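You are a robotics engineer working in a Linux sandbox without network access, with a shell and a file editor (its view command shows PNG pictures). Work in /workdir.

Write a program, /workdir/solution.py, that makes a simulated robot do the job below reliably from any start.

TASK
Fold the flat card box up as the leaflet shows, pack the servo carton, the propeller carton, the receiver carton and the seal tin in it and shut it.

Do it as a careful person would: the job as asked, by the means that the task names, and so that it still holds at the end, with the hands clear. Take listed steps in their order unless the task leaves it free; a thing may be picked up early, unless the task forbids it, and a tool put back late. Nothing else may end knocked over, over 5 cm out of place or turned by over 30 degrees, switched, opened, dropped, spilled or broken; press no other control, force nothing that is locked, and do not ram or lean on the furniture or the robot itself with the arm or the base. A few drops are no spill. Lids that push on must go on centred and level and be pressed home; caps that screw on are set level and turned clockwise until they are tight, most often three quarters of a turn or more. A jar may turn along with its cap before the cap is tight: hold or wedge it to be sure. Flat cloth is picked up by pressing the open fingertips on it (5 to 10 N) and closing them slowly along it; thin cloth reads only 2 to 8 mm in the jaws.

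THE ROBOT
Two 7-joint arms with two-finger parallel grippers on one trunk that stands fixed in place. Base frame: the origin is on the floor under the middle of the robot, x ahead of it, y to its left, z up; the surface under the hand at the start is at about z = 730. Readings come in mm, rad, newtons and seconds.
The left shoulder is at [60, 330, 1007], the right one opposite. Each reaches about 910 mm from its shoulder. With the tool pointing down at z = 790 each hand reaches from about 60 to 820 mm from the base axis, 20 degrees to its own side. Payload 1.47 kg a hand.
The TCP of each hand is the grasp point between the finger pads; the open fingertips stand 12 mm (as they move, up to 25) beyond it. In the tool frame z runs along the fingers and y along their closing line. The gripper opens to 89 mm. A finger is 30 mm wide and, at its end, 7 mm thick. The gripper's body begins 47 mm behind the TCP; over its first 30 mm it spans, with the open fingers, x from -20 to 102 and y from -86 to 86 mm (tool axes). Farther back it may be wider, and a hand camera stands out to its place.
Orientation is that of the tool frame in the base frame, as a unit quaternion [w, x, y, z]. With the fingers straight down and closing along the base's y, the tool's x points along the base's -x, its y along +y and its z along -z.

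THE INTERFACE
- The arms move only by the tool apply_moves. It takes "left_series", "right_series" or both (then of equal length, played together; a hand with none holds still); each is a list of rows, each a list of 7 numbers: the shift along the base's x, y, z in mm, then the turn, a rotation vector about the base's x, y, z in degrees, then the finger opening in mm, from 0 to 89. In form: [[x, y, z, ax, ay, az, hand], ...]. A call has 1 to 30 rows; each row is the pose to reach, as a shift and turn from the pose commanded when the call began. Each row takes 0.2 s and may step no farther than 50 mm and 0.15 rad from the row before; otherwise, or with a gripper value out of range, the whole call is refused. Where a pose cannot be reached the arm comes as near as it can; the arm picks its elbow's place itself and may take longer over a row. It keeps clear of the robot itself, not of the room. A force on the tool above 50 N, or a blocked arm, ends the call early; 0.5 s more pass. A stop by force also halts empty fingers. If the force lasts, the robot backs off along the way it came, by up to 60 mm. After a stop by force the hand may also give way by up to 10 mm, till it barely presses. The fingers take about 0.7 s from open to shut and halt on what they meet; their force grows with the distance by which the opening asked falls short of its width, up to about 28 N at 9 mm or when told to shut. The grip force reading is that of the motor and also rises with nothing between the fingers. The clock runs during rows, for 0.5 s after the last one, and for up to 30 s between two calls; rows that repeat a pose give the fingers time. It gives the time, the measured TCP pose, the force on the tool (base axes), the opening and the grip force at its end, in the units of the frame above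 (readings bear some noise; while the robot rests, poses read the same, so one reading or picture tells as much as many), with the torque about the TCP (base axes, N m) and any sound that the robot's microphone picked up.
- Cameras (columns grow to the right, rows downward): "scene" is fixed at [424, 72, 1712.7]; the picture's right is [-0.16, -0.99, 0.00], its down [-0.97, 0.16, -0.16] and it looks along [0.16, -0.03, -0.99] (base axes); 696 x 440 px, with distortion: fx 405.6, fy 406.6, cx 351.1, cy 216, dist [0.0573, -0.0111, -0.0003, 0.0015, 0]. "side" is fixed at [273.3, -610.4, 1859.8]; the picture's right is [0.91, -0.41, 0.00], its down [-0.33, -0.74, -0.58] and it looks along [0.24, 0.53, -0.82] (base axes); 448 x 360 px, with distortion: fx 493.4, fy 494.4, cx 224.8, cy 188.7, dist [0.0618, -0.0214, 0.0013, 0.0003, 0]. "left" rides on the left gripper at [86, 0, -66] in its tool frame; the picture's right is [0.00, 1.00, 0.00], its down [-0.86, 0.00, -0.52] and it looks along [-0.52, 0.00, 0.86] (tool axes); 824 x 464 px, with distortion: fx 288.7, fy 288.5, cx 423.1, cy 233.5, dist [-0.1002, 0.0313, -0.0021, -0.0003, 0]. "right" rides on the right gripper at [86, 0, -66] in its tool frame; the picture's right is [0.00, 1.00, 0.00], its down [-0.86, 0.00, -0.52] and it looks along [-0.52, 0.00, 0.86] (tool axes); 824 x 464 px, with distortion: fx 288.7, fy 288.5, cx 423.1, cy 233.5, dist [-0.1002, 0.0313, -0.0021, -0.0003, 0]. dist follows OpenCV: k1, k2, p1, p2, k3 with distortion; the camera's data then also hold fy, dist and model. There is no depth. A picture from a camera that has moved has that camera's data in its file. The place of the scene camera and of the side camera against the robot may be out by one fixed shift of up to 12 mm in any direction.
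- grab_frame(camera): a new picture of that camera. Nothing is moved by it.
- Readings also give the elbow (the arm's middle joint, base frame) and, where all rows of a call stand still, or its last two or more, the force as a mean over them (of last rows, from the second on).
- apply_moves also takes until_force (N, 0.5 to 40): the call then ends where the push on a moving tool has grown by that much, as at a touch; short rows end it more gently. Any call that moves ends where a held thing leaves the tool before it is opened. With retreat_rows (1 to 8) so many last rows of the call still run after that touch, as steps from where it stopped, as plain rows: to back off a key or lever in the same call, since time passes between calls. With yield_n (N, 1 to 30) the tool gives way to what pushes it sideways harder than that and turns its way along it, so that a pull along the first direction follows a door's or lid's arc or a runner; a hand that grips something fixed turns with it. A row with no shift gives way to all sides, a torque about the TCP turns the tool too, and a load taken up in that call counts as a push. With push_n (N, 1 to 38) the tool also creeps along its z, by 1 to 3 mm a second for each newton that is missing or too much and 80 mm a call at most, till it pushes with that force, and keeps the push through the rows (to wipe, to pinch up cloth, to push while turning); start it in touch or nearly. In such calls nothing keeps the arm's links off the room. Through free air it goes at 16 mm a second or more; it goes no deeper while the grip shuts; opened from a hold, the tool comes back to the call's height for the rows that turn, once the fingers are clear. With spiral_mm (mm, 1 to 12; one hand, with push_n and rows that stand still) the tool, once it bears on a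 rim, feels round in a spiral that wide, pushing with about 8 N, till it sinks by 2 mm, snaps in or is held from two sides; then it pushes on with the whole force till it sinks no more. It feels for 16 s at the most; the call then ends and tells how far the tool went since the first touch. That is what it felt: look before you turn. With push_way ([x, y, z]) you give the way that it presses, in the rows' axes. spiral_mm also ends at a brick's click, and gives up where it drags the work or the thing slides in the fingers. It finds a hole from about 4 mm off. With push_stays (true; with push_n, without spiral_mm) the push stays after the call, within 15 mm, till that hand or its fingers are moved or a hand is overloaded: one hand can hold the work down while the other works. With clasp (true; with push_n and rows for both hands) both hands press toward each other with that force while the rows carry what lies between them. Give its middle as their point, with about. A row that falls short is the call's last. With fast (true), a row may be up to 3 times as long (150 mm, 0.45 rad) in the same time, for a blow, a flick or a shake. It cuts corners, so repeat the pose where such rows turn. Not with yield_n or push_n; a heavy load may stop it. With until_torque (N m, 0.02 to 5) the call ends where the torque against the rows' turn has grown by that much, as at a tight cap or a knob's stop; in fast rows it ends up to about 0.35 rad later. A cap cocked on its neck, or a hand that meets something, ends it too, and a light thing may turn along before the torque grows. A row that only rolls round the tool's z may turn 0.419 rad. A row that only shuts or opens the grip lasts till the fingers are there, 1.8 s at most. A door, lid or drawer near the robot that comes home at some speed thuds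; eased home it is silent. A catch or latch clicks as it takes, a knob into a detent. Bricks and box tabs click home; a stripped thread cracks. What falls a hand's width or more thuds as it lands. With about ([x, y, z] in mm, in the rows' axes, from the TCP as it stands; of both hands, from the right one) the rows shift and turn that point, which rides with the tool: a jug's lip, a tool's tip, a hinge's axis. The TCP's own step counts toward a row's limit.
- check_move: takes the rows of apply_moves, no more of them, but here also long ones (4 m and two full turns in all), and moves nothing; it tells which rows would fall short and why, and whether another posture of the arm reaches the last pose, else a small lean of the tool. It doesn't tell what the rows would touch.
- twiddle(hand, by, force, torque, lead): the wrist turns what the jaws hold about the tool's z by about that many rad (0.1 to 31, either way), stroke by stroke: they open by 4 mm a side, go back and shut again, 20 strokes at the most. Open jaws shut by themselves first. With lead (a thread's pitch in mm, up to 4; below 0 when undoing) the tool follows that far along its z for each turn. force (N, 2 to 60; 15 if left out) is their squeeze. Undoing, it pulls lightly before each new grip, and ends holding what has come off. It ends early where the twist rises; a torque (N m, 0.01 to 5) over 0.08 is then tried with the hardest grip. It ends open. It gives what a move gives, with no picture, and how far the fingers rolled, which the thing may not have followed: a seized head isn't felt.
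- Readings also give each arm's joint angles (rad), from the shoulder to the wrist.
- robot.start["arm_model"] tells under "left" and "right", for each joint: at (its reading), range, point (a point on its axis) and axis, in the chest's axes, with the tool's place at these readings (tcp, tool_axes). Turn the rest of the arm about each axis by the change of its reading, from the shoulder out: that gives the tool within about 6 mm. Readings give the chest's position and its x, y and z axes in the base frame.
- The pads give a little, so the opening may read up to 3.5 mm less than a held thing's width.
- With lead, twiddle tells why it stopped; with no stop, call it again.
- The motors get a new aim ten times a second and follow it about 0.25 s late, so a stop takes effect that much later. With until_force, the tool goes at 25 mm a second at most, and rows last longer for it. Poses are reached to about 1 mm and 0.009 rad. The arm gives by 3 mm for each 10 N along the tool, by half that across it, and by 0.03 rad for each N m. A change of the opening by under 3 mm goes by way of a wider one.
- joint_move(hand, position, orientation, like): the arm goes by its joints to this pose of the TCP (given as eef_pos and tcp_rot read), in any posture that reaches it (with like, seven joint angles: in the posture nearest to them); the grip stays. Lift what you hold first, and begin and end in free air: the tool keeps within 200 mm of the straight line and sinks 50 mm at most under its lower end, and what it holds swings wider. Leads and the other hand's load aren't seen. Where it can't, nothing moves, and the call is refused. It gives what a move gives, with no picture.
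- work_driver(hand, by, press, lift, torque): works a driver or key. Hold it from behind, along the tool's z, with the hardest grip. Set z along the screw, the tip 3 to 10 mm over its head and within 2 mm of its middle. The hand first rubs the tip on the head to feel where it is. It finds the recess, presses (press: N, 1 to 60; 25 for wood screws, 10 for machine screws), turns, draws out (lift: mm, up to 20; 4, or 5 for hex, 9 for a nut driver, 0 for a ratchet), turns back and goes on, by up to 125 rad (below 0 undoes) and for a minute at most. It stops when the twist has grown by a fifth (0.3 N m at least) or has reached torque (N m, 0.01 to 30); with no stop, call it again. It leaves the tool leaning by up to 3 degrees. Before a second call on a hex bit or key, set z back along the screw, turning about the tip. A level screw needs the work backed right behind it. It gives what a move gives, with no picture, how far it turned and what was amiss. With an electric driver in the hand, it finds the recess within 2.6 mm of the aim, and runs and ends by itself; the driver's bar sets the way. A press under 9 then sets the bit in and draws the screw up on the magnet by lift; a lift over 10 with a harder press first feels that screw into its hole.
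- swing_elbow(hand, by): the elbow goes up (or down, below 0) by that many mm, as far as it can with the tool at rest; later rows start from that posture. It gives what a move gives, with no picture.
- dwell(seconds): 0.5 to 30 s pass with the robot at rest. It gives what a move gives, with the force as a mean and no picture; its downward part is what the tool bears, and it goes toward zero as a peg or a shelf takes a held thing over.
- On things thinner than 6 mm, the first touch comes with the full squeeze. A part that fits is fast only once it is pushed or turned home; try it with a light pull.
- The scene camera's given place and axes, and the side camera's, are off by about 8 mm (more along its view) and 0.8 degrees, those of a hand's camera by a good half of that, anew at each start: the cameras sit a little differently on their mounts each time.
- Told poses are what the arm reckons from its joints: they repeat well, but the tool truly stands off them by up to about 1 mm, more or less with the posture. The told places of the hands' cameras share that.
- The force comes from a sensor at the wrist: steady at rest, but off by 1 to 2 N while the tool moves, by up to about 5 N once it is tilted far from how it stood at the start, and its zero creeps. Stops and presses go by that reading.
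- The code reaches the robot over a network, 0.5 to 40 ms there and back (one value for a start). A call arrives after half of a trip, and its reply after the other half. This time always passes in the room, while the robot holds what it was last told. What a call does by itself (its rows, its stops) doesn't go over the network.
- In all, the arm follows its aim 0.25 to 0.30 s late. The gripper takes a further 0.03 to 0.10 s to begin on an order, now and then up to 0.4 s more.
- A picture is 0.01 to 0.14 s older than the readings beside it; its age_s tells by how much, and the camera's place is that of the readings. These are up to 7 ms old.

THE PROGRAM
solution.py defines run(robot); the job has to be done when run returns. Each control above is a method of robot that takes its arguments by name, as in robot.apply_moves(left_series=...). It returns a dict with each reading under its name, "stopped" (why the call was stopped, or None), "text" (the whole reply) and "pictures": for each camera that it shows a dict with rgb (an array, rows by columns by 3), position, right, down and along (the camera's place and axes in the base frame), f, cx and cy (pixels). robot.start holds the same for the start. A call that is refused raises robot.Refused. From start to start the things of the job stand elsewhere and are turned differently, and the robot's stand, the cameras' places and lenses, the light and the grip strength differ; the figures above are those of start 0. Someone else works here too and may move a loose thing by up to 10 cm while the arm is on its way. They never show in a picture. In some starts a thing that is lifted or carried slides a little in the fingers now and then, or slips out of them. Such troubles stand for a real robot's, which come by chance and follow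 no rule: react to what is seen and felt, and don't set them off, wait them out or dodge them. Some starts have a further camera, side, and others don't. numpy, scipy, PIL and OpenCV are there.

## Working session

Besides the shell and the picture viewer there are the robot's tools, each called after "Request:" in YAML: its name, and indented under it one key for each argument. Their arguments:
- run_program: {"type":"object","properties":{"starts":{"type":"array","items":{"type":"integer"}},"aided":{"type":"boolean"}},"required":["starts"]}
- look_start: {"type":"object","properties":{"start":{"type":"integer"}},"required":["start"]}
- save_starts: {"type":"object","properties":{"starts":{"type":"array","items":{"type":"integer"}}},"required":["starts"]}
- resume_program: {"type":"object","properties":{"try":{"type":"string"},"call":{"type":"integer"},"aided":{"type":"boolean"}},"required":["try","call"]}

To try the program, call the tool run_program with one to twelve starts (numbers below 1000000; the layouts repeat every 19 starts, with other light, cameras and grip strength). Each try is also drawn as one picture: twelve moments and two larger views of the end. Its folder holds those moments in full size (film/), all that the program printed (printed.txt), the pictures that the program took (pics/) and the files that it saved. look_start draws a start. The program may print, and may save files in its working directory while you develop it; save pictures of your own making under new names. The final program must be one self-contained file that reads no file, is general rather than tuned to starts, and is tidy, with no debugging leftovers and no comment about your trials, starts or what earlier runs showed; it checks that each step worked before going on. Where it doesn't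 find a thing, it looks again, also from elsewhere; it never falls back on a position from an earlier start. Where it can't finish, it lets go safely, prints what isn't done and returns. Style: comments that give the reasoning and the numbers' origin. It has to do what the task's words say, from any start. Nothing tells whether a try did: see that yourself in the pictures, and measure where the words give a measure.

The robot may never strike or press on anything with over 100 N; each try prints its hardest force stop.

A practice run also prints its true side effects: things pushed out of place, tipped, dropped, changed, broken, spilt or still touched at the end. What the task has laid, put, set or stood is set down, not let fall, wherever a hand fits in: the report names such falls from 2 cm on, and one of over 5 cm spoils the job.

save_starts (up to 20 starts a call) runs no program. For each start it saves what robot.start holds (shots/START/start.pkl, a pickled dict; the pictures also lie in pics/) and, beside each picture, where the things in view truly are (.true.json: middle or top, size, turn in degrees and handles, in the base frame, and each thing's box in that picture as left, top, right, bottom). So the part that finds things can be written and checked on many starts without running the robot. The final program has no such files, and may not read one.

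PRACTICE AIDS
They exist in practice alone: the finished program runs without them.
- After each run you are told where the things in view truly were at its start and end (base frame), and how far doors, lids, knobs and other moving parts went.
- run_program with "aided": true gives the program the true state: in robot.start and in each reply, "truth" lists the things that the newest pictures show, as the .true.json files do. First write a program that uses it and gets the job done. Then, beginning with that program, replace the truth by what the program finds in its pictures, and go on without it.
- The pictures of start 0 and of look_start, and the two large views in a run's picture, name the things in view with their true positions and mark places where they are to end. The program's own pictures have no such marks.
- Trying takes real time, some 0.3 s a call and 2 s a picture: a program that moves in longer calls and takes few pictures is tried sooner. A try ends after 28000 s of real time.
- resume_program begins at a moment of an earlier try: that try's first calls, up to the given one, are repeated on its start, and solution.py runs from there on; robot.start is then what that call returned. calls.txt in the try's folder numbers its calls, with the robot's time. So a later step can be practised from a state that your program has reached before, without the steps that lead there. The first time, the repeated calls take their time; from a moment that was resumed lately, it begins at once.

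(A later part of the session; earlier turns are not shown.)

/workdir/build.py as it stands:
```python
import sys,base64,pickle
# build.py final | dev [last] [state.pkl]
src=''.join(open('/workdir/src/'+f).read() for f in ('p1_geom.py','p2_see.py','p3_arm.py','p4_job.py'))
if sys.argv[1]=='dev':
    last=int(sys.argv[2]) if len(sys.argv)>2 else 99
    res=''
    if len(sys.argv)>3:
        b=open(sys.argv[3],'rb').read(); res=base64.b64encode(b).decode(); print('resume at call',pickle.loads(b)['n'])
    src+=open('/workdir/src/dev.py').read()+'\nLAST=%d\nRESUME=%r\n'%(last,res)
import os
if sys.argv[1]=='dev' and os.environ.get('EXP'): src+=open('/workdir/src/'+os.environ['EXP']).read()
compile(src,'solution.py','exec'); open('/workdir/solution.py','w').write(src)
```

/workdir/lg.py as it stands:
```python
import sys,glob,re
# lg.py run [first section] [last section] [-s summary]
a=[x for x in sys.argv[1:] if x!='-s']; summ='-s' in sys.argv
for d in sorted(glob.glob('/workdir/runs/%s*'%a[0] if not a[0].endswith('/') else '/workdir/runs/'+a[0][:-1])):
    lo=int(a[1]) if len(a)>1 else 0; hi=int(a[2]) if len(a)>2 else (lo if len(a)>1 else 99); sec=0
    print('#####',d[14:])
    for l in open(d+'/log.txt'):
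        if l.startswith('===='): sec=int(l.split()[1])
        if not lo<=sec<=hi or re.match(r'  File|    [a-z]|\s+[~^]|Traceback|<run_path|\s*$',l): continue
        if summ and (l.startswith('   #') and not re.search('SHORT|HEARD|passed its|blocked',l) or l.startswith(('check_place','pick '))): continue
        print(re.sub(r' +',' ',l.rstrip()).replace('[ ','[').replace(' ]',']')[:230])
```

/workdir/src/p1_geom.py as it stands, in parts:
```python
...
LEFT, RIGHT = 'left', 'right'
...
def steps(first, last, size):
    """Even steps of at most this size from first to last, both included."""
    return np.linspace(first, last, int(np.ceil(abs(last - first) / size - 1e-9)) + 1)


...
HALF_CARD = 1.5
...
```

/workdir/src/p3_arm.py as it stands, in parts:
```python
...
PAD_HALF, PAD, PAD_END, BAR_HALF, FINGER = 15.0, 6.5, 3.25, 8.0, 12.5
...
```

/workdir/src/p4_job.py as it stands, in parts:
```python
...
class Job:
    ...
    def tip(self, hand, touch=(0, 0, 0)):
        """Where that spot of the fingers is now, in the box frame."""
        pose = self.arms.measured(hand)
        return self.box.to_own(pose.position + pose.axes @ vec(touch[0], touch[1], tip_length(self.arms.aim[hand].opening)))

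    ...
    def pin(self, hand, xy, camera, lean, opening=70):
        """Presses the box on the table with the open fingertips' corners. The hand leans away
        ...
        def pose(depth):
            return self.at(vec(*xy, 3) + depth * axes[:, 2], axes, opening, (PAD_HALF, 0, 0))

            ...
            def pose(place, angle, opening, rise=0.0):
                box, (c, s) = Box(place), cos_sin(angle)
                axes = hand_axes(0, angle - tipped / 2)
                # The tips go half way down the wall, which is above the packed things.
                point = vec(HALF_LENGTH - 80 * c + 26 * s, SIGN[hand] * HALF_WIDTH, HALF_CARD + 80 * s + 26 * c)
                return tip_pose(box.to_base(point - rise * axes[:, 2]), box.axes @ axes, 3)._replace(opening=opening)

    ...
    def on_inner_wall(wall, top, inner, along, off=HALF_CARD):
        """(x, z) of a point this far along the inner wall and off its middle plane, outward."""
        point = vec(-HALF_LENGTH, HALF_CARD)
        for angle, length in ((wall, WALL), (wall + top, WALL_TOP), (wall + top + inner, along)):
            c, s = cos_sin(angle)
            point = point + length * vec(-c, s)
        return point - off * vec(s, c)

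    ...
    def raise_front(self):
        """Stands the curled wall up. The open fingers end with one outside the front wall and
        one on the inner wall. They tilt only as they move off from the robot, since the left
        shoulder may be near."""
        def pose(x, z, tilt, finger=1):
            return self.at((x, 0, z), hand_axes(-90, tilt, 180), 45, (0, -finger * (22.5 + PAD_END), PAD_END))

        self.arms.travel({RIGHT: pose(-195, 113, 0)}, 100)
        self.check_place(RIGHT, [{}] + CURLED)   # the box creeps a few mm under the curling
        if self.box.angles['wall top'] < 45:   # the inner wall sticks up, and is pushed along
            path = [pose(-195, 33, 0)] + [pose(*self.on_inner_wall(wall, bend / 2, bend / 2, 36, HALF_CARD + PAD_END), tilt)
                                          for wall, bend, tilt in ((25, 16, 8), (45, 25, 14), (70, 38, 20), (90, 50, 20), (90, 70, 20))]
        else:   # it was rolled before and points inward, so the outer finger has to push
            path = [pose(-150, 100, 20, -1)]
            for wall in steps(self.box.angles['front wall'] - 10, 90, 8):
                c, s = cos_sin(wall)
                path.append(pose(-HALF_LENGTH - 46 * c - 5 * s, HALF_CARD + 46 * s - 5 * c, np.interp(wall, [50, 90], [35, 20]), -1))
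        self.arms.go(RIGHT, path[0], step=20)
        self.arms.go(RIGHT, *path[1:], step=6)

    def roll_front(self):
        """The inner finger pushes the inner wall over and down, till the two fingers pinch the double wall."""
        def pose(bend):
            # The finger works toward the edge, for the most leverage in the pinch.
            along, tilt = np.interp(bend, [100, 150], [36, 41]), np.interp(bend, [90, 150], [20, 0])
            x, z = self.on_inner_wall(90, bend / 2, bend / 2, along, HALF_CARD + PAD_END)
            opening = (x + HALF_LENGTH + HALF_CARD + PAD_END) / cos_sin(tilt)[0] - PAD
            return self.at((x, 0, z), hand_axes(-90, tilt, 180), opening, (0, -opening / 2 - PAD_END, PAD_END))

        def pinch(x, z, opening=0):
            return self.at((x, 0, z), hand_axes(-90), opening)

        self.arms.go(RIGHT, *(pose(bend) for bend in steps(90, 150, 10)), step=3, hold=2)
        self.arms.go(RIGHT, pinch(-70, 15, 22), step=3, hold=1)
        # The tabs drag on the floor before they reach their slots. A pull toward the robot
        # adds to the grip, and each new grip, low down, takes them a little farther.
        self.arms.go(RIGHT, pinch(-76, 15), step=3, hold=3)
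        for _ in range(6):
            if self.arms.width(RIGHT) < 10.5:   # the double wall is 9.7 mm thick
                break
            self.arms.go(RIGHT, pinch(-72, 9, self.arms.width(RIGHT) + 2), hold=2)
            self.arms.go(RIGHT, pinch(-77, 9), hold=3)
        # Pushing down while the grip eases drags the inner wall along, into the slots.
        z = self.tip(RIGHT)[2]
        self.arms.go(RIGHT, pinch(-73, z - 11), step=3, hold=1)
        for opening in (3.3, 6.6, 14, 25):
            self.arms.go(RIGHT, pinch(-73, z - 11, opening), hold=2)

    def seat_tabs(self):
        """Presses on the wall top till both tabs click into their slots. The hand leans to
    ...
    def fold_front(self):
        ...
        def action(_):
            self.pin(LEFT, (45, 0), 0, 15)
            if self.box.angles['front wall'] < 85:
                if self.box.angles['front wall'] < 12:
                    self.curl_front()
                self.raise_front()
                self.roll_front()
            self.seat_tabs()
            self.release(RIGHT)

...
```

View /workdir/runs/040_start28/film.png

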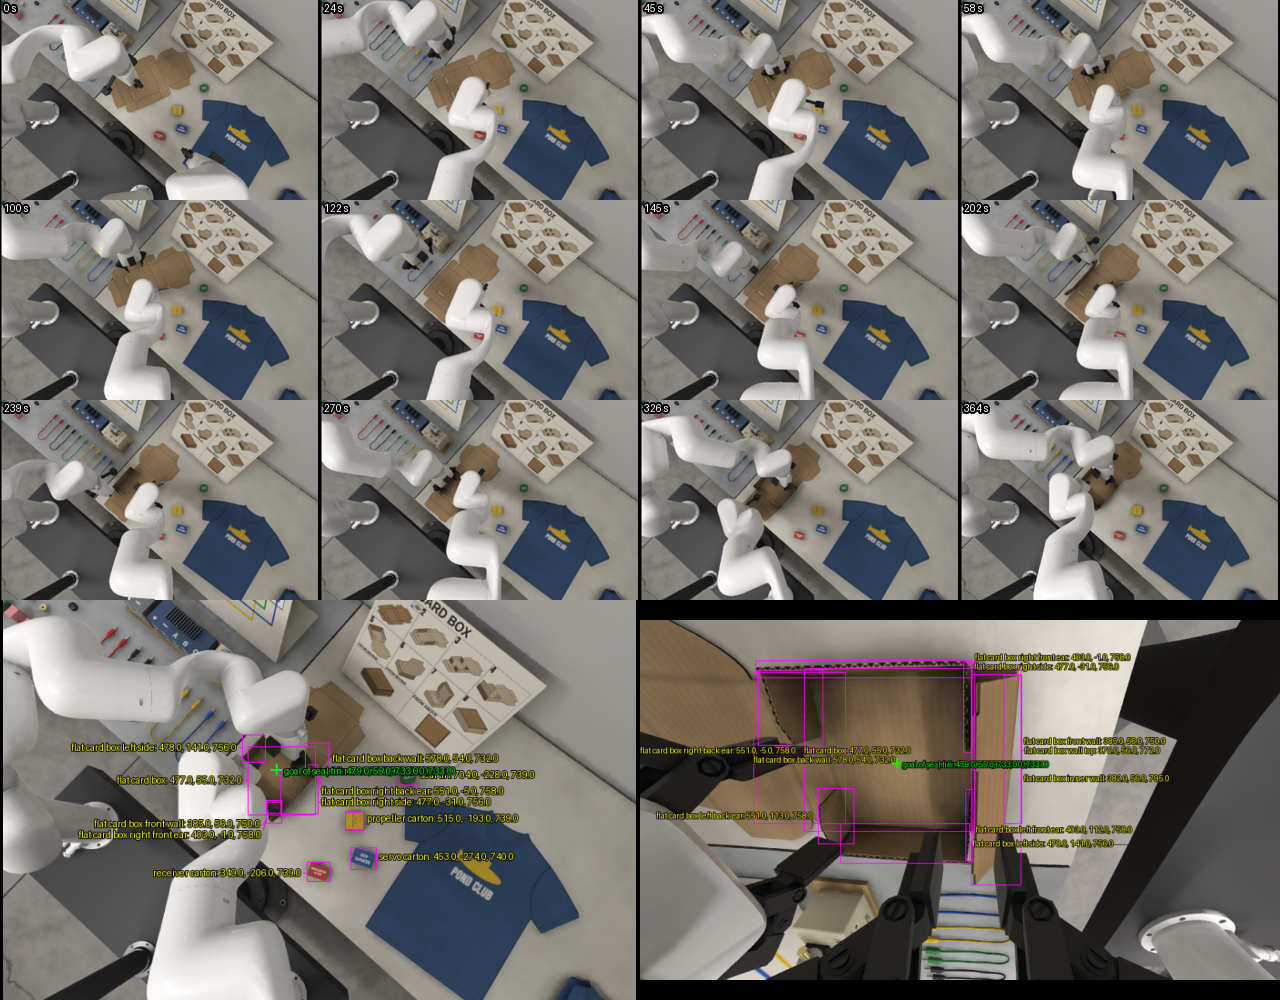

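```bash
cd /workdir; grep -n -B4 -A3 "other arm" runs/039_start34/log.txt | cut -c1-260 | head -40; grep -l "other arm" runs/03[5-9]*/log.txt; ls runs/040_start28/film
```

```text
159-   #157 370s raise_front:1123 R[-220.2    0.4   30. ] w45 F[-0.2  0.4 -0.1]
160-   #158 375s raise_front:1124 R[-103.8    0.6   76.7] w45 F[-2.   0.9  1. ]  || FW=53 WT=59 IW=7
161-   #159 378s raise_front:1124 R[-62.5  -0.3  61.6] w45 F[-1.  -0.3  3. ]  || LS=81 RS=80 FW=78 LFE=90 RFE=92 WT=68 IW=10
162-   #160 382s roll_front:1138 R[-60.5   1.2  21.1] w30 F[-0.4  0.3  6.9]  || LS=90 RS=91 FW=90 LFE=92 WT=98 IW=44 STOP stopped in row 19 (right hand): the held thing left the tool; the commanded pose is now the measured one
163:   #161 383s roll_front:1138 R[-60.5   1.2  21.1] w30 F[1.1 0.8 0.1]  || LFE=91 SHORT right row 2 (row 2: the arm would meet the other arm; short by 4.0 mm and 0.017 rad)
164:   #162 384s roll_front:1138 R[-60.5   1.2  21.2] w30 F[1.2 0.7 0.3]  || LFE=90 RFE=91 SHORT right row 2 (row 2: the arm would meet the other arm; short by 4.0 mm and 0.017 rad)
165:   #163 385s roll_front:1138 R[-60.6   1.2  21.3] w30 F[1.  0.5 0.3]  || RFE=90 SHORT right row 2 (row 2: the arm would meet the other arm; short by 4.0 mm and 0.017 rad)
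166:   #164 386s roll_front:1138 R[-60.6   1.2  21.4] w30 F[0.7 0.1 0.6] SHORT right row 2 (row 2: the arm would meet the other arm; short by 4.0 mm and 0.017 rad)
167:   #165 387s roll_front:1138 R[-60.7   1.1  21.4] w30 F[0.6 0.3 0.7] SHORT right row 2 (row 2: the arm would meet the other arm; short by 4.0 mm and 0.017 rad)
168:   #166 388s roll_front:1138 R[-60.7   1.1  21.4] w30 F[0.5 0.2 0.9] SHORT right row 2 (row 2: the arm would meet the other arm; short by 4.0 mm and 0.017 rad)
169:   #167 388s roll_front:1138 R[-60.7   1.1  21.4] w30 F[ 0.5 -0.   1. ] SHORT right row 2 (row 2: the arm would meet the other arm; short by 4.0 mm and 0.017 rad)
170:   #168 390s roll_front:1138 R[-60.7   1.1  21.4] w30 F[ 0.4 -0.1  0.8] SHORT right row 2 (row 2: the arm would meet the other arm; short by 4.0 mm and 0.017 rad)
171:   #169 390s roll_front:1138 R[-60.7   1.1  21.4] w30 F[ 0.5 -0.   0.7] SHORT right row 2 (row 2: the arm would meet the other arm; short by 4.0 mm and 0.017 rad)
172:   #170 391s roll_front:1138 R[-60.8   1.1  21.4] w30 F[0.4 0.1 1. ] SHORT right row 2 (row 2: the arm would meet the other arm; short by 4.0 mm and 0.017 rad)
173:Trying again: an arm fell short: row 2 (row 2: the arm would meet the other arm; short by 4.0 mm and 0.017 rad)
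174-   #171 393s withdraw:882 L[29.7 -0.7 14.4] w70 F[-0.5 -0.7  0.8] STOP stopped in row 4 (left hand): the held thing left the tool; the commanded pose is now the measured one
175-   #172 394s withdraw:882 L[48.3 -1.9 79.3] w70 F[-0.2 -0.7  0. ]
176-   #173 396s withdraw:882 R[-62.3   0.9 100.7] w30 F[-0.4 -0.2 -0.5]  || (456,219,0) t14 FW=88 BW=2 WT=96 IW=39
runs/035_start15/log.txt
runs/036_start1/log.txt
runs/036_start11/log.txt
runs/036_start15/log.txt
runs/036_start17/log.txt
runs/036_start9/log.txt
runs/039_start34/log.txt
00_0s.png
01_24s.png
02_45s.png
03_58s.png
04_100s.png
05_122s.png
06_145s.png
07_202s.png
08_239s.png
09_270s.png
10_326s.png
11_364s.png
```

```bash
cd /workdir; python3 - <<'E'
p='src/p4_job.py'; s=open(p).read()
s=s.replace("self.pin(LEFT, (45, 0), 0, 15)","self.pin(LEFT, (45, 0), 0, 22)   # leaning as far as the back ears allow")
s=s.replace("np.interp(bend, [90, 150], [20, 0])","np.interp(bend, [90, 150], [20, 6])")
open(p,'w').write(s)
E
python3 build.py dev 5 runs/039_start28/state4.pkl
```

```text
resume at call 126
```

Request:
resume_program:
  try: "039_start28"
  call: 126
  aided: true

```text
start 28: the program ran to its end; ended at 395 s after 48 calls; force stops 0; side effects: none; picture: runs/041_start28/film.png
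truly, at the start (base frame, mm): flat card box middle [506.0, 57.0, 731.0], turned -116.0 degrees; servo carton middle [453.0, -274.0, 740.0], turned 111.0 degrees; flat card box inside top [507.0, 57.0, 733.0], turned -116.0 degrees; propeller carton middle [515.0, -193.0, 739.0], turned 39.0 degrees; receiver carton middle [349.0, -206.0, 739.0], turned -68.0 degrees; seal tin middle [704.0, -228.0, 739.0], turned -36.0 degrees; flat card box front wall middle [415.0, 101.0, 731.0], turned to -0.0 degrees (shut 90.0, open 0.0); flat card box right side middle [458.0, -40.0, 731.0], turned to 0.0 degrees (shut 90.0, open 0.0); flat card box wall top middle [390.0, 113.0, 731.0], turned to -0.0 degrees (shut 90.0, open 0.0); flat card box right front ear middle [366.0, 5.0, 731.0], turned to -0.0 degrees (shut 90.0, open 0.0); flat card box inner wall middle [366.0, 125.0, 731.0], turned to 0.0 degrees (shut 90.0, open 0.0); flat card box back wall middle [596.0, 13.0, 731.0], turned to -0.0 degrees (shut 90.0, open 0.0); flat card box left side middle [553.0, 155.0, 731.0], turned to 0.0 degrees (shut 90.0, open 0.0); flat card box right back ear middle [549.0, -84.0, 731.0], turned to 0.0 degrees (shut 90.0, open 0.0); flat card box left front ear middle [461.0, 199.0, 731.0], turned to -0.0 degrees (shut 90.0, open 0.0); flat card box left back ear middle [643.0, 111.0, 731.0], turned to 0.0 degrees (shut 90.0, open 0.0)
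truly, at the end (base frame, mm): flat card box middle [462.0, 56.0, 731.0], turned -91.0 degrees; servo carton middle [453.0, -274.0, 740.0], turned 111.0 degrees; flat card box inside top [464.0, 56.0, 733.0], turned -91.0 degrees; propeller carton middle [515.0, -193.0, 739.0], turned 39.0 degrees; receiver carton middle [349.0, -206.0, 739.0], turned -68.0 degrees; seal tin middle [704.0, -228.0, 739.0], turned -36.0 degrees; flat card box left side middle [463.0, 140.0, 756.0], turned to 90.6 degrees (shut 90.0, open 0.0); flat card box right side middle [461.0, -28.0, 756.0], turned to 90.5 degrees (shut 90.0, open 0.0); blue test plug middle [487.0, 267.0, 736.0], turned 90.0 degrees; flat card box left back ear middle [536.0, 112.0, 755.0], turned to 89.3 degrees (shut 90.0, open 0.0); flat card box left front ear middle [389.0, 111.0, 755.0], turned to 89.6 degrees (shut 90.0, open 0.0); flat card box right back ear middle [535.0, -2.0, 755.0], turned to 88.8 degrees (shut 90.0, open 0.0); flat card box right front ear middle [388.0, 2.0, 755.0], turned to 89.6 degrees (shut 90.0, open 0.0); flat card box wall top middle [389.0, 57.0, 780.0], turned to 82.2 degrees (shut 90.0, open 0.0); blue test plug middle [487.0, 313.0, 736.0], turned 90.0 degrees; blue test lead middle [392.0, 290.0, 733.0]
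truly, parts that move: flat card box front wall turns from 90 (shut) to 0 (open) degrees: -0 at the start, -0 to 90.6 on the way, 89.5 at the end; flat card box right side turns from 90 (shut) to 0 (open) degrees: 0 at the start, 0 to 146.4 on the way, 90.5 at the end; flat card box wall top turns from 90 (shut) to 0 (open) degrees: -0 at the start, -0 to 98.4 on the way, 82.2 at the end; flat card box right front ear turns from 90 (shut) to 0 (open) degrees: -0 at the start, -27.9 to 152.6 on the way, 89.6 at the end; flat card box inner wall turns from 90 (shut) to 0 (open) degrees: 0 at the start, 0 to 109.3 on the way, 96.9 at the end; flat card box back wall turns from 90 (shut) to 0 (open) degrees: -0 at the start, -0 to 0.3 on the way, 0.1 at the end; flat card box left side turns from 90 (shut) to 0 (open) degrees: 0 at the start, 0 to 147 on the way, 90.6 at the end; flat card box right back ear turns from 90 (shut) to 0 (open) degrees: 0 at the start, -27.9 to 151.2 on the way, 88.8 at the end
ALL DONE
end calls 174 t=395 real 93 (462,56,-1) t0 LS=91 RS=90 FW=90 LBE=89 LFE=90 RFE=90 RBE=89 WT=82 IW=97
```

```bash
cd /workdir; python3 lg.py 041_start28/ | sed -E 's/^ #[0-9]+ [0-9]+s //; s/STOP.*//; s/(LS|RS|LFE|RFE)=[0-9]+ ?//g' | head -70
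```

```text
##### 041_start28
dwell || (459,57,0) t0 LBE=89 RBE=89
==== 4 folding the front wall call 127 t=304 real 1
pin:905 L[57.2 -0.5 74.] w70 F[0.4 0.4 0.2]
check_place #129 q1.00 [459.1 56.3 -0.] err [0.1 -0.7 -0.]
pin:907 L[32.5 0.3 12.9] w70 F[0.3 0.2 0.3]
pin:908 L[30.6 -1.1 7.7] w71 F[0.3 0.6 9.2]
pin:909 L[30.6 -2.1 6.8] w73 F[-4.9 2.6 21.2]
check_place #133 q0.92 [459.2 56.3 -0.1] err [0.2 -0.7 -0.1]
feel_table:953 R[-203.2 14.5 7.8] w45 F[-0.2 -0. 0.1] || (460,57,0)
feel_table:954 R[-201.6 13.7 0.3] w45 F[0. -0.6 0.4]
feel_table:959 R[-201.7 13.8 0.3] w45 F[0. -0.6 0.]
curl_front:1094 R[-193.6 14.5 0.4] w45 F[-6. -1.2 2.3] || (460,57,-1)
curl_front:1098 R[-193. 14.4 0.5] w45 F[-6.9 -1. 2.6] || (461,57,-1)
curl_front:1099 R[-188.3 14.4 26.1] w45 F[-6.3 -0.2 0.5] || (462,57,-1) FW=8 WT=7 IW=6
curl_front:1100 R[-188. 15. 19.] w45 F[-5. 1. -0.2] || FW=7
curl_front:1101 R[-187.7 12.4 19.] w45 F[-9.3 -0.5 0.5] || (464,57,-1) FW=6 WT=8 IW=7
curl_front:1103 R[-137.3 11.1 72.2] w45 F[-2.7 0.4 0.8] || (464,56,0) FW=29 WT=44 IW=14
curl_front:1103 R[-102.5 11.1 76.3] w45 F[-2.5 -0. 1.1] || (465,56,0) FW=43 WT=70 IW=12
curl_front:1104 R[-214.2 12.7 81.7] w45 F[0.3 0. -0.9] || FW=18 WT=34 IW=1
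raise_front:1113 R[-214.4 13.4 100.4] w45 F[0.4 0.4 -0.8]
raise_front:1113 R[-219.7 -0. 109.5] w45 F[0. -0.1 0.3]
check_place #147 q0.90 [462.9 56.6 -0.6] err [-2.1 0.6 -0.6]
raise_front:1123 R[-221.1 -0.5 29.9] w45 F[0.4 -0.2 0.5]
raise_front:1124 R[-105.1 -0.3 76.9] w45 F[-1.1 -1.1 0.9] || FW=52 WT=60 IW=7
raise_front:1124 R[-63.7 0.4 61.9] w45 F[0.1 0.2 3.] || FW=77 WT=70 IW=11
roll_front:1138 R[-60.8 0.1 16.2] w30 F[1.6 0.3 4.5] || FW=91 WT=98 IW=47
roll_front:1139 R[-66.7 -1.3 16.4] w24 F[4.7 0.4 -0.4] || (464,56,0) FW=89 WT=97 IW=62 
roll_front:1139 R[-67. -1.3 16.5] w24 F[6.1 -3. 3.3]
roll_front:1142 R[-69.3 -1.1 17.2] w19 F[12.7 -0.8 1.1] || (462,56,-1) WT=87 IW=77
roll_front:1146 R[-70. 1. 12.9] w22 F[5.3 -0.5 6.]
roll_front:1147 R[-70.5 1.1 13.] w16 F[10.6 0.2 5.3] || WT=76 IW=93
roll_front:1146 R[-71.8 0.9 11.] w19 F[3.5 0.2 2.9] || WT=75 IW=95
roll_front:1147 R[-74.1 0.8 10.9] w9 F[7.6 1.4 3.] || FW=90 WT=71 IW=109
roll_front:1150 R[-74.1 0.9 10.1] w10 F[-3.5 -7.5 20.7] || WT=78 IW=102
roll_front:1152 R[-74. 0.9 9.9] w10 F[-2.9 -7.6 19.4] || WT=79 IW=101
roll_front:1152 R[-74. 1.9 4.9] w10 F[0.5 -0.8 7.8] || WT=82 IW=99 HEARD click, click
roll_front:1152 R[-74.2 1.6 3.2] w14 F[1.4 0.6 4.3] || IW=97
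roll_front:1152 R[-74.4 2. 3.5] w25 F[0. 0.1 0.1]
seat_tabs:1160 R[-75.4 4.7 64.2] w25 F[-0.1 0.4 -1.1]
seat_tabs:1163 R[-75.2 5.1 61.6] w0 F[0.2 0.1 -0.7]
seat_tabs:1164 R[-74.8 5.2 55.] w0 F[-2.4 -2.7 9.2]
seat_tabs:1167 R[-75.3 5.5 64.1] w0 F[0.2 0.7 -1.]
release:915 R[-75.2 4.9 86.7] w0 F[0.1 0.9 -0.8]
withdraw:882 L[35.4 1.2 16.9] w70 F[1.1 0.7 1.7] 
withdraw:882 L[56.4 -2.2 78.5] w70 F[0.2 0.4 -0.1]
look:660 L[57.1 -1.4 200.1] w70 F[0.2 0.2 0.2] R[-75.2 4.7 201.] w0 F[-0.3 0.5 -0.5]
look:660 L[-1.6 150.3 198.3] w89 F[0.3 -0.2 -0.2] R[-1.4 -149.4 199.9] w89 F[-0.3 0. 0.2]
look #174 q1.00 [462.4 56.3 -0.5] err [0.4 0.3 0.5] FW=88 WT=90 IW=90 LBE=90 RBE=87
 truth (462,56,-1) t0 FW=90 LBE=89 RBE=89 WT=82 IW=97
ALL DONE
end calls 174 t=395 real 93 (462,56,-1) t0 FW=90 LBE=89 RBE=89 WT=82 IW=97
```

```bash
cd /workdir; python3 build.py dev 5 runs/039_start25/state4.pkl
```

```text
resume at call 135
```

Request:
resume_program:
  try: "039_start25"
  call: 135
  aided: true

```text
start 25: the program ran to its end; ended at 720 s after 190 calls; force stops 0; side effects: none; picture: runs/042_start25/film.png
truly, at the start (base frame, mm): flat card box middle [447.0, 163.0, 731.0], turned -96.0 degrees; servo carton middle [294.0, -159.0, 740.0], turned 65.0 degrees; flat card box inside top [449.0, 163.0, 733.0], turned -96.0 degrees; propeller carton middle [355.0, -16.0, 739.0], turned -174.0 degrees; receiver carton middle [474.0, -173.0, 739.0], turned 169.0 degrees; seal tin middle [563.0, -130.0, 739.0], turned 88.0 degrees; flat card box front wall middle [347.0, 175.0, 731.0], turned to -0.0 degrees (shut 90.0, open 0.0); flat card box left side middle [459.0, 271.0, 731.0], turned to 0.0 degrees (shut 90.0, open 0.0); flat card box right side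 middle [435.0, 56.0, 731.0], turned to 0.0 degrees (shut 90.0, open 0.0); flat card box wall top middle [320.0, 178.0, 731.0], turned to -0.0 degrees (shut 90.0, open 0.0); flat card box back wall middle [547.0, 152.0, 731.0], turned to -0.0 degrees (shut 90.0, open 0.0); flat card box right back ear middle [534.0, 45.0, 731.0], turned to 0.0 degrees (shut 90.0, open 0.0); flat card box left front ear middle [357.0, 282.0, 731.0], turned to -0.0 degrees (shut 90.0, open 0.0); flat card box inner wall middle [293.0, 181.0, 731.0], turned to -0.0 degrees (shut 90.0, open 0.0); flat card box right front ear middle [333.0, 68.0, 731.0], turned to -0.0 degrees (shut 90.0, open 0.0); flat card box left back ear middle [559.0, 259.0, 731.0], turned to 0.0 degrees (shut 90.0, open 0.0)
truly, at the end (base frame, mm): flat card box middle [472.0, 164.0, 731.0], turned -90.0 degrees; servo carton middle [294.0, -159.0, 740.0], turned 65.0 degrees; flat card box inside top [474.0, 164.0, 733.0], turned -90.0 degrees; propeller carton middle [356.0, -83.0, 739.0], turned -180.0 degrees; receiver carton middle [474.0, -173.0, 739.0], turned 169.0 degrees; seal tin middle [563.0, -130.0, 739.0], turned 88.0 degrees; flat card box left side middle [472.0, 248.0, 756.0], turned to 88.9 degrees (shut 90.0, open 0.0); flat card box right side middle [472.0, 79.0, 756.0], turned to 87.8 degrees (shut 90.0, open 0.0); blue test plug middle [437.0, 367.0, 736.0], turned 90.0 degrees; flat card box left front ear middle [397.0, 219.0, 756.0], turned to 87.3 degrees (shut 90.0, open 0.0); flat card box right front ear middle [397.0, 108.0, 757.0], turned to 86.0 degrees (shut 90.0, open 0.0); flat card box left back ear middle [546.0, 221.0, 756.0], turned to 88.0 degrees (shut 90.0, open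 0.0); flat card box right back ear middle [544.0, 106.0, 756.0], turned to 91.6 degrees (shut 90.0, open 0.0); flat card box inner wall middle [373.0, 164.0, 791.0], turned to 55.2 degrees (shut 90.0, open 0.0); blue test plug middle [437.0, 413.0, 736.0], turned 90.0 degrees; flat card box wall top middle [360.0, 164.0, 769.0], turned to 26.1 degrees (shut 90.0, open 0.0)
truly, parts that move: flat card box front wall turns from 90 (shut) to 0 (open) degrees: -0 at the start, -0 to 92.2 on the way, 44.7 at the end; flat card box left side turns from 90 (shut) to 0 (open) degrees: 0 at the start, 0 to 147.8 on the way, 88.9 at the end; flat card box right side turns from 90 (shut) to 0 (open) degrees: 0 at the start, 0 to 146.7 on the way, 87.8 at the end; flat card box wall top turns from 90 (shut) to 0 (open) degrees: -0 at the start, -0 to 60.3 on the way, 26.1 at the end; flat card box back wall turns from 90 (shut) to 0 (open) degrees: -0 at the start, -0.2 to 0.3 on the way, 0.1 at the end; flat card box right back ear turns from 90 (shut) to 0 (open) degrees: 0 at the start, -28 to 156.6 on the way, 91.6 at the end; flat card box left front ear turns from 90 (shut) to 0 (open) degrees: -0 at the start, -33.2 to 149.4 on the way, 87.3 at the end; flat card box inner wall turns from 90 (shut) to 0 (open) degrees: -0 at the start, -0 to 121 on the way, 55.2 at the end
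Stopped in folding the front wall : the front wall is not locked
end calls 325 t=720 real 521 (472,164,0) t0 LS=89 RS=88 FW=45 LBE=88 LFE=87 RFE=86 RBE=92 WT=26 IW=55
```

```bash
cd /workdir; python3 lg.py 042_start25/ | sed -E 's/^ #[0-9]+ [0-9]+s //; s/STOP.*//; s/(LS|RS|LFE|RFE)=[0-9]+ ?//g' | grep -E "curl_front:110[34]|raise|roll|seat|look|Stop|Try" | head -70
```

```text
curl_front:1103 R[-138.9 12.8 72.6] w45 F[-2.3 -0.5 2.8] || (466,164,1) FW=34 WT=37 IW=14
curl_front:1103 R[-102.9 11.9 76.8] w45 F[-1.8 -0.1 3.3] || FW=68 WT=30 IW=7
curl_front:1104 R[-214.2 14.1 81.7] w45 F[0.7 -0.1 0.8] || FW=32 WT=17 IW=1
raise_front:1113 R[-214.5 14.3 101.] w45 F[0.9 -0.2 0.8]
raise_front:1113 R[-220.7 0.9 109.8] w45 F[0.1 0. 0.1]
raise_front:1123 R[-220.2 -0. 30.] w45 F[0. 0.2 0.2]
raise_front:1124 R[-104.2 0.5 78.] w45 F[-1.6 1.4 1.9] || FW=74 WT=26 IW=5
raise_front:1124 R[-62.6 -0.2 62.1] w46 F[-2. 0.4 3.3] || FW=92 WT=44 IW=11
roll_front:1138 R[-61.5 -3.1 12.] w30 F[-6.1 -11.2 29.2] || FW=88 WT=54 IW=96 
roll_front:1138 R[-61.9 -2. 12.3] w30 F[2.9 -1.4 0.8] || WT=53 IW=98
roll_front:1139 R[-67.7 -0.8 14.1] w22 F[4.5 -1.4 0.2] || FW=89 WT=52 IW=111
roll_front:1142 R[-71.2 -0.9 13.2] w9 F[8.4 0.1 0.3] || FW=91 WT=58 IW=121
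roll_front:1150 R[-71.2 -0.8 13.1] w9 F[-2.4 -12.3 20.9] || FW=90 WT=60 IW=120
roll_front:1152 R[-71.1 -0.6 12.8] w9 F[-2.7 -11.1 19.6] || IW=119
roll_front:1152 R[-71.3 1.2 9.] w9 F[1. -3.2 9.9]
roll_front:1152 R[-72.2 0.4 3.1] w14 F[3. 0.3 1.7] || WT=57 IW=120
roll_front:1152 R[-73.3 -0.3 2.2] w26 F[2. 0. 1.2] || WT=55 IW=116
seat_tabs:1160 R[-73.3 4.2 63.] w25 F[1. -0.3 0.9] || FW=52 WT=34 IW=71
seat_tabs:1163 R[-76.5 4.2 62.2] w12 F[-2.4 -2.5 5.1] || FW=45 IW=67
seat_tabs:1164 R[-78.6 4.3 50.3] w12 F[-6.4 -4.1 7.9] || FW=34 WT=47 IW=75
seat_tabs:1163 R[-75.9 4.3 61.8] w9 F[-3. -2.4 5.] || FW=42 WT=38 IW=67
seat_tabs:1164 R[-72.1 4.6 51.5] w0 F[-0.6 -3.8 9.6] || FW=34 WT=44 IW=84
seat_tabs:1163 R[-73.2 3.9 61.3] w0 F[0.9 -0.2 1.4] || FW=38 WT=36 IW=79
seat_tabs:1164 R[-72.4 4.4 51.4] w0 F[-2.1 -5.6 15.1] || FW=34 WT=38 IW=90
seat_tabs:1167 R[-73. 4.7 63.7] w0 F[1. -0.1 1.4] || FW=40 WT=36 IW=76
look:660 L[59.7 0.8 199.8] w70 F[-0.4 0.3 0.5] R[-73.7 5. 200.6] w0 F[0.8 -0.3 1.1]
look:660 L[-1.3 149.5 198.3] w89 F[0. -0. 0.1] R[-0.2 -149.7 199.5] w89 F[0.5 -0.2 0.]
look #184 q1.00 [464.4 163.9 0.3] err [-0.6 -1.1 -0.7] FW=41 WT=34 IW=67 LBE=88 RBE=89
raise_front:1113 R[-220.8 -0.3 110.7] w45 F[0.2 0.1 -0.] || (466,164,1)
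raise_front:1123 R[-221.5 1. 29.3] w45 F[0.3 -0.2 0.2]
raise_front:1124 R[-104.4 0.1 76.5] w45 F[-0.2 0.2 0.2]
raise_front:1124 R[-63.3 0.3 60.] w45 F[-0.4 0.3 1.2] || FW=42 WT=35 IW=75
roll_front:1138 R[-58.1 2.3 20.8] w34 F[4. 1.8 9.7] || (466,164,0) FW=57 WT=40 IW=82
roll_front:1139 R[-65.6 1.5 20.4] w33 F[4.3 1.6 7.4] || FW=50 WT=39 IW=84
roll_front:1142 R[-72.6 1.6 19.1] w33 F[2.2 -0.9 7.4] || FW=41 IW=86
roll_front:1146 R[-74.5 2.1 11.1] w40 F[-3.5 0.4 5.] || FW=42 WT=41 IW=85
roll_front:1147 R[-77.8 1.2 9.3] w33 F[0.3 1.4 4.2] || FW=33 WT=40 IW=87
roll_front:1146 R[-74.8 0.7 10.1] w40 F[-3.8 -1.1 4.8] || FW=40 IW=86
roll_front:1147 R[-77.4 0.6 8.1] w32 F[0.6 1.4 2.] || FW=33 IW=87
roll_front:1146 R[-71.2 0.4 11.3] w39 F[-0.3 -1.2 4.7] || FW=37 WT=39 IW=88
roll_front:1147 R[-77.2 0.1 8.7] w33 F[0.8 1.1 1.7] || FW=33 IW=87
roll_front:1146 R[-73.8 1.1 11.8] w40 F[-2.6 -1.1 4.8] || FW=41 IW=86
roll_front:1147 R[-77.5 0.6 8.4] w33 F[0.3 0.1 2.8] || FW=32 WT=40 IW=88
roll_front:1146 R[-74. 0.9 10.5] w40 F[-2.8 -1.6 4.6] || FW=38 IW=87
roll_front:1147 R[-77.1 0.7 8.6] w32 F[0.7 1.2 1.6] || (467,164,0) FW=32 WT=39 IW=86
roll_front:1146 R[-71.6 -0.1 11.1] w38 F[-0.4 -1. 4.3] || FW=38 IW=88
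roll_front:1147 R[-77. -0. 7.8] w30 F[0.7 -0.1 1.9] || FW=31 IW=87
roll_front:1150 R[-74. 0.4 5.8] w30 F[-5.6 -10.4 16.7] || FW=34 IW=90
roll_front:1152 R[-71.8 1.2 6.2] w30 F[-3.1 -7.8 16.8] || (467,165,0) FW=36 IW=89
roll_front:1152 R[-70.7 1.8 6.9] w30 F[-2. -6.5 15.6] || FW=38 IW=88
roll_front:1152 R[-70.5 1.9 6.9] w30 F[-1.2 -4.9 15.1] || FW=37 
roll_front:1152 R[-71.3 1.4 8.6] w31 F[0.6 0.1 1.5] || IW=87 
roll_front:1152 R[-71.1 1.9 6.] w30 F[-1.8 -5. 14.2] || IW=88
seat_tabs:1160 R[-72.7 4.9 63.9] w30 F[0.9 -0.4 0.9] || (467,164,0) FW=51 WT=26 IW=55
seat_tabs:1163 R[-72.7 4.9 60.7] w30 F[1.1 -0.2 0.7] || FW=47
seat_tabs:1164 R[-72.6 5. 48.7] w30 F[1. -0.4 0.9]
seat_tabs:1163 R[-73.1 5.1 60.5] w30 F[1.1 -0.3 0.9] || FW=46
seat_tabs:1164 R[-73. 5. 46.2] w30 F[1.1 -0.3 1.1]
seat_tabs:1163 R[-72.5 4.5 60.5] w30 F[1.2 -0.3 1.1]
seat_tabs:1164 R[-72.2 4.5 43.5] w30 F[1. -0.3 0.9] || (468,164,0)
seat_tabs:1167 R[-72.6 5.2 62.3] w30 F[1. -0.4 0.7]
look:660 L[64.7 -0.4 199.6] w70 F[-0.9 -0.1 -0.7] R[-72.5 4.3 199.4] w30 F[1. -0.4 0.8]
look:660 L[-1.1 149.9 198.8] w89 F[0.2 0.3 0.1] R[0.3 -150.1 198.7] w88 F[0.5 -0.1 0.1]
look #231 q1.00 [466.9 163.5 0.1] err [-0.1 -0.5 0.1] FW=43 WT=27 IW=57 LBE=88 RBE=90
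raise_front:1113 R[-221.2 -0.2 109.8] w45 F[0.3 0.1 0.1]
raise_front:1123 R[-220. 0.6 30.] w45 F[0.7 0.4 0.2]
raise_front:1124 R[-104. -0.1 77.] w45 F[-0.2 0.2 0.4]
raise_front:1124 R[-63.5 0.2 60.9] w45 F[-0.4 0.6 1.] || FW=44 WT=33 IW=71
roll_front:1138 R[-52.5 3. 26.3] w34 F[8.3 0.8 13.4] || FW=65 WT=37 IW=85
roll_front:1139 R[-58.7 2.6 27.4] w29 F[9.9 0.8 13.] || FW=57 WT=36 IW=86
```

```bash
cd /workdir; python3 - <<'E'
p='src/p4_job.py'; s=open(p).read()
a=s.index("        if self.box.angles['wall top'] < 45:"); b=s.index("        else:   # it was rolled before")
s=s[:a]+'''        if self.box.angles['wall top'] + self.box.angles['inner wall'] < 80:
            # The wall top's two creases are 7 mm apart, and the softer would take all the bend.
            # Pressing only 10 mm behind the second bends the first. Then the finger slides out.
            path = [pose(-195, 33, 0)] + [pose(*self.on_inner_wall(*shape, HALF_CARD + PAD_END), tilt) for *shape, tilt in (
                (25, 16, 0, 16, 0), (45, 25, 0, 10, 12), (70, 35, 0, 10, 20), (90, 45, 0, 10, 20), (90, 70, 5, 10, 20),
                (90, 98, 30, 10, 20), (90, 98, 5, 20, 20), (90, 92, 3, 36, 20))]
'''+s[b:]
s=s.replace("x, z = self.on_inner_wall(90, bend / 2, bend / 2, along, HALF_CARD + PAD_END)","x, z = self.on_inner_wall(90, 90, bend - 90, along, HALF_CARD + PAD_END)")
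s=s.replace("steps(90, 150, 10)), step=3, hold=2)","steps(100, 150, 10)), step=3, hold=2)")
s=s.replace("z = self.tip(RIGHT)[2]\n        self.arms.go(RIGHT, pinch(-73, z - 11), step=3, hold=1)","z = max(self.tip(RIGHT)[2] - 10, 1)\n        self.arms.go(RIGHT, pinch(-73, z), step=3, hold=1)").replace("pinch(-73, z - 11, opening)","pinch(-73, z, opening)")
open(p,'w').write(s)
E
cat > src/exp1.py <<'E'
def exp(self):
    self.box.angles['wall top']=30; self.box.angles['front wall']=20
    go=self.arms.go
    def slow(hand,*poses,**k):
        if len(poses)>4:
            for p in poses: go(hand,p,**{**k,'hold':0})
        else: return go(hand,*poses,**k)
    self.arms.go=slow
    self.raise_front(); self.roll_front(); self.seat_tabs()
STEPS=list(STEPS); STEPS[4]=(exp,'exp')
E
EXP=exp1.py python3 build.py dev 5 runs/039_start25/state4.pkl; grep -n "raise_front:1113" runs/042_start25/log.txt | head -3 | cut -c1-100
```

```text
resume at call 135
20:   #154 364s raise_front:1113 R[-214.5   14.3  101. ] w45 F[ 0.9 -0.2  0.8]
21:   #155 368s raise_front:1113 R[-220.7    0.9  109.8] w45 F[0.1 0.  0.1]
57:   #191 436s raise_front:1113 R[-220.8   -0.3  110.7] w45 F[ 0.2  0.1 -0. ]  || (466,164,1)
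```

Request:
resume_program:
  try: "042_start25"
  call: 155
  aided: true

```text
start 25: the program ran to its end; ended at 444 s after 50 calls; force stops 0; side effects: spares box is still touched; spares box inner is still touched; picture: runs/043_start25/film.png
truly, at the start (base frame, mm): flat card box middle [447.0, 163.0, 731.0], turned -96.0 degrees; servo carton middle [294.0, -159.0, 740.0], turned 65.0 degrees; flat card box inside top [449.0, 163.0, 733.0], turned -96.0 degrees; propeller carton middle [355.0, -16.0, 739.0], turned -174.0 degrees; receiver carton middle [474.0, -173.0, 739.0], turned 169.0 degrees; seal tin middle [563.0, -130.0, 739.0], turned 88.0 degrees; flat card box front wall middle [347.0, 175.0, 731.0], turned to -0.0 degrees (shut 90.0, open 0.0); flat card box left side middle [459.0, 271.0, 731.0], turned to 0.0 degrees (shut 90.0, open 0.0); flat card box right side middle [435.0, 56.0, 731.0], turned to 0.0 degrees (shut 90.0, open 0.0); flat card box wall top middle [320.0, 178.0, 731.0], turned to -0.0 degrees (shut 90.0, open 0.0); flat card box back wall middle [547.0, 152.0, 731.0], turned to -0.0 degrees (shut 90.0, open 0.0); flat card box right back ear middle [534.0, 45.0, 731.0], turned to 0.0 degrees (shut 90.0, open 0.0); flat card box left front ear middle [357.0, 282.0, 731.0], turned to -0.0 degrees (shut 90.0, open 0.0); flat card box inner wall middle [293.0, 181.0, 731.0], turned to -0.0 degrees (shut 90.0, open 0.0); flat card box right front ear middle [333.0, 68.0, 731.0], turned to -0.0 degrees (shut 90.0, open 0.0); flat card box left back ear middle [559.0, 259.0, 731.0], turned to 0.0 degrees (shut 90.0, open 0.0)
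truly, at the end (base frame, mm): flat card box middle [466.0, 163.0, 731.0], turned -89.0 degrees; servo carton middle [294.0, -159.0, 740.0], turned 65.0 degrees; flat card box inside top [468.0, 163.0, 733.0], turned -89.0 degrees; propeller carton middle [356.0, -83.0, 739.0], turned -180.0 degrees; receiver carton middle [474.0, -173.0, 739.0], turned 169.0 degrees; seal tin middle [563.0, -130.0, 739.0], turned 88.0 degrees; flat card box inner wall middle [397.0, 161.0, 796.0], turned to 3.0 degrees (shut 90.0, open 0.0); flat card box wall top middle [376.0, 161.0, 779.0], turned to 68.5 degrees (shut 90.0, open 0.0); flat card box front wall middle [381.0, 161.0, 754.0], turned to 70.4 degrees (shut 90.0, open 0.0); flat card box right back ear middle [539.0, 106.0, 756.0], turned to 91.8 degrees (shut 90.0, open 0.0); flat card box back wall middle [567.0, 164.0, 732.0], turned to 0.3 degrees (shut 90.0, open 0.0); flat card box left back ear middle [539.0, 221.0, 756.0], turned to 88.2 degrees (shut 90.0, open 0.0); flat card box right front ear middle [393.0, 106.0, 756.0], turned to 87.9 degrees (shut 90.0, open 0.0); flat card box left front ear middle [391.0, 217.0, 756.0], turned to 88.0 degrees (shut 90.0, open 0.0); flat card box right side middle [468.0, 78.0, 756.0], turned to 88.2 degrees (shut 90.0, open 0.0); flat card box left side middle [465.0, 247.0, 756.0], turned to 88.6 degrees (shut 90.0, open 0.0)
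truly, parts that move: flat card box front wall turns from 90 (shut) to 0 (open) degrees: -0 at the start, -0 to 95.4 on the way, 70.4 at the end; flat card box left side turns from 90 (shut) to 0 (open) degrees: 0 at the start, 0 to 90 on the way, 88.6 at the end; flat card box right side turns from 90 (shut) to 0 (open) degrees: 0 at the start, 0 to 90 on the way, 88.2 at the end; flat card box wall top turns from 90 (shut) to 0 (open) degrees: -0 at the start, -0 to 97.1 on the way, 68.5 at the end; flat card box back wall turns from 90 (shut) to 0 (open) degrees: -0 at the start, -0 to 0.3 on the way, 0.3 at the end; flat card box right back ear turns from 90 (shut) to 0 (open) degrees: 0 at the start, 0 to 91.9 on the way, 91.8 at the end; flat card box left front ear turns from 90 (shut) to 0 (open) degrees: -0 at the start, -0 to 120.8 on the way, 88 at the end; flat card box inner wall turns from 90 (shut) to 0 (open) degrees: -0 at the start, -0 to 14.1 on the way, 3 at the end
ALL DONE
end calls 185 t=444 real 90 (466,163,1) t0 LS=89 RS=88 FW=70 LBE=88 LFE=88 RFE=88 RBE=92 WT=68 IW=3
```

```bash
cd /workdir; python3 lg.py 043_start25/ | sed -E 's/^ #[0-9]+ [0-9]+s //; s/STOP.*//; s/(LS|RS|LFE|RFE)=[0-9]+ ?//g' | head -50
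```

```text
##### 043_start25
dwell || (466,164,1) t0 FW=32 LBE=88 RBE=92 WT=17 IW=1
==== 4 exp call 136 t=369 real 1
raise_front:1113 R[-221. -0.2 109.8] w45 F[0.1 0. 0.1]
check_place #138 q0.85 [463.6 161.8 0.4] err [-2.4 -2.2 -0.6]
raise_front:1126 R[-220.7 0.6 29.9] w45 F[0.3 -0.3 -0.2]
raise_front:1127 R[-166.6 0.8 32.6] w45 F[-4.1 -3.1 5.8] || FW=28 WT=39 IW=12
raise_front:1127 R[-145. -0.2 41.4] w45 F[-1.6 -0.3 0.4] || FW=51 WT=24 IW=4
raise_front:1127 R[-116.1 0.1 52.7] w45 F[-2.1 0.9 -0.2] || FW=74 WT=23 IW=3
raise_front:1127 R[-91.3 0.3 53.4] w45 F[-2.7 0.8 0.2] || FW=91 WT=25
raise_front:1127 R[-83.5 0.6 51.2] w46 F[-2.6 -0.8 5.2] || FW=92 WT=31 IW=5
raise_front:1127 R[-80. 3. 41.4] w47 F[-1.9 0.8 7.8] || FW=93 WT=38 IW=7
raise_front:1127 R[-74. 2.6 39.7] w47 F[-3.7 2.6 2.1] || WT=29 IW=5
raise_front:1127 R[-58.9 1.4 39.7] w48 F[-4.9 0.6 1.7] || FW=95 WT=34 IW=6
roll_front:1141 R[-57.3 1.5 39.3] w46 F[-4.1 -0.2 2.7] || WT=35 IW=7
roll_front:1141 R[-57.1 1.8 35.6] w46 F[-4.3 -1.8 5.6] || 
roll_front:1141 R[-57.2 2.4 32.8] w45 F[-4.6 -1.9 9.4] || WT=37 IW=9
roll_front:1141 R[-58. 3.1 30.5] w43 F[-5.7 -3.6 13.8] || WT=42 IW=10
roll_front:1141 R[-60.1 3.9 27.1] w39 F[-6.1 -2.2 14.7] || WT=49 IW=11
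roll_front:1141 R[-62.6 4.7 23.4] w34 F[-6.4 -2.6 16.7] || WT=58 IW=10
roll_front:1142 R[-64.7 4.5 24.9] w33 F[-1.1 -0.3 2.8] || FW=94 WT=61 IW=11 
roll_front:1142 R[-65.3 4.3 24.6] w33 F[-0.1 -0.1 2.1] || FW=92 WT=64 IW=10 
roll_front:1142 R[-66. 4.4 24.5] w33 F[0.3 0.5 2.] || WT=65 
roll_front:1142 R[-67.4 4.1 23.3] w33 F[1.8 2.4 10.8] || FW=90 WT=69 IW=9
roll_front:1145 R[-74.2 4. 21.9] w34 F[0.9 1.6 10.6] || FW=81 WT=80 IW=8
roll_front:1149 R[-70.8 3.5 14.] w41 F[1. 3.7 6.7] || FW=88 WT=83
roll_front:1150 R[-75.2 3.2 12.2] w33 F[1.7 3.9 5.7] || FW=79 WT=95 IW=9
roll_front:1149 R[-70.8 2.6 13.1] w40 F[0.3 2. 5.8] || FW=89 WT=88 IW=4
roll_front:1150 R[-74.3 2.5 11.9] w33 F[3. 3.6 4.8] || FW=80 WT=96 IW=7
roll_front:1149 R[-71. 2.4 12.6] w40 F[0.3 1.7 5.7] || FW=88 WT=90 IW=4
roll_front:1150 R[-74.6 2.2 11.9] w33 F[1.7 2.3 5.5] || FW=80 WT=96 IW=7
roll_front:1149 R[-71.6 2. 12.9] w40 F[0.3 1.3 5.8] || FW=88 WT=90 IW=4
roll_front:1150 R[-74.2 2.1 12.] w33 F[2.8 2.3 5.] || FW=81 WT=96 IW=6
roll_front:1149 R[-71.4 2. 12.7] w40 F[0.3 1.6 5.6] || FW=88 WT=90 IW=4
roll_front:1150 R[-74.7 1.7 12.] w33 F[1.4 1.8 5.8] || FW=80 WT=96 IW=7
roll_front:1149 R[-70.9 1.7 12.5] w40 F[0.3 0.8 5.6] || FW=89 WT=89 IW=4
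roll_front:1150 R[-73.9 1.8 11.9] w33 F[2.6 1.5 5.] || FW=81 WT=96 IW=6
roll_front:1153 R[-73.6 1.9 10.2] w34 F[-5.2 -5.6 15.7] || WT=94 IW=11
roll_front:1155 R[-71.4 2. 10.2] w34 F[-2. -3.3 13.7] || FW=84 IW=7
roll_front:1155 R[-71.2 2. 10.2] w34 F[-1.3 -2.3 12.6] || IW=8
roll_front:1155 R[-70.7 2.1 10.4] w34 F[-0.8 -1.8 12.1] || FW=85 IW=7
roll_front:1155 R[-70.7 1.9 11.] w33 F[-0. 0.3 1.5] || FW=84 WT=93
seat_tabs:1163 R[-72.6 3.1 40.5] w33 F[-0.9 -0.7 3.9] || (466,163,1) FW=88 WT=61 IW=2 
seat_tabs:1163 R[-74.5 2.8 51.2] w33 F[-0.3 0.4 2.] || FW=80 WT=71 
seat_tabs:1163 R[-72.5 3.7 63.1] w33 F[0.4 0.2 1.] || FW=74 WT=63
seat_tabs:1166 R[-72.4 4.4 60.1] w33 F[0.1 -0.6 1.4] || FW=75 WT=65
seat_tabs:1167 R[-72.4 4.3 49.4] w32 F[1. -0.1 3.5] || FW=69 WT=86 IW=5
seat_tabs:1166 R[-72.2 3.9 60.3] w33 F[0. -0.7 1.4] || FW=72 WT=68 IW=3
seat_tabs:1167 R[-72.4 3.9 45.6] w32 F[1. -0.1 3.6] || FW=65 WT=94 IW=6
seat_tabs:1166 R[-72.3 3.7 60.2] w32 F[0.1 -0.3 1.4] || FW=70 WT=70 IW=3
```

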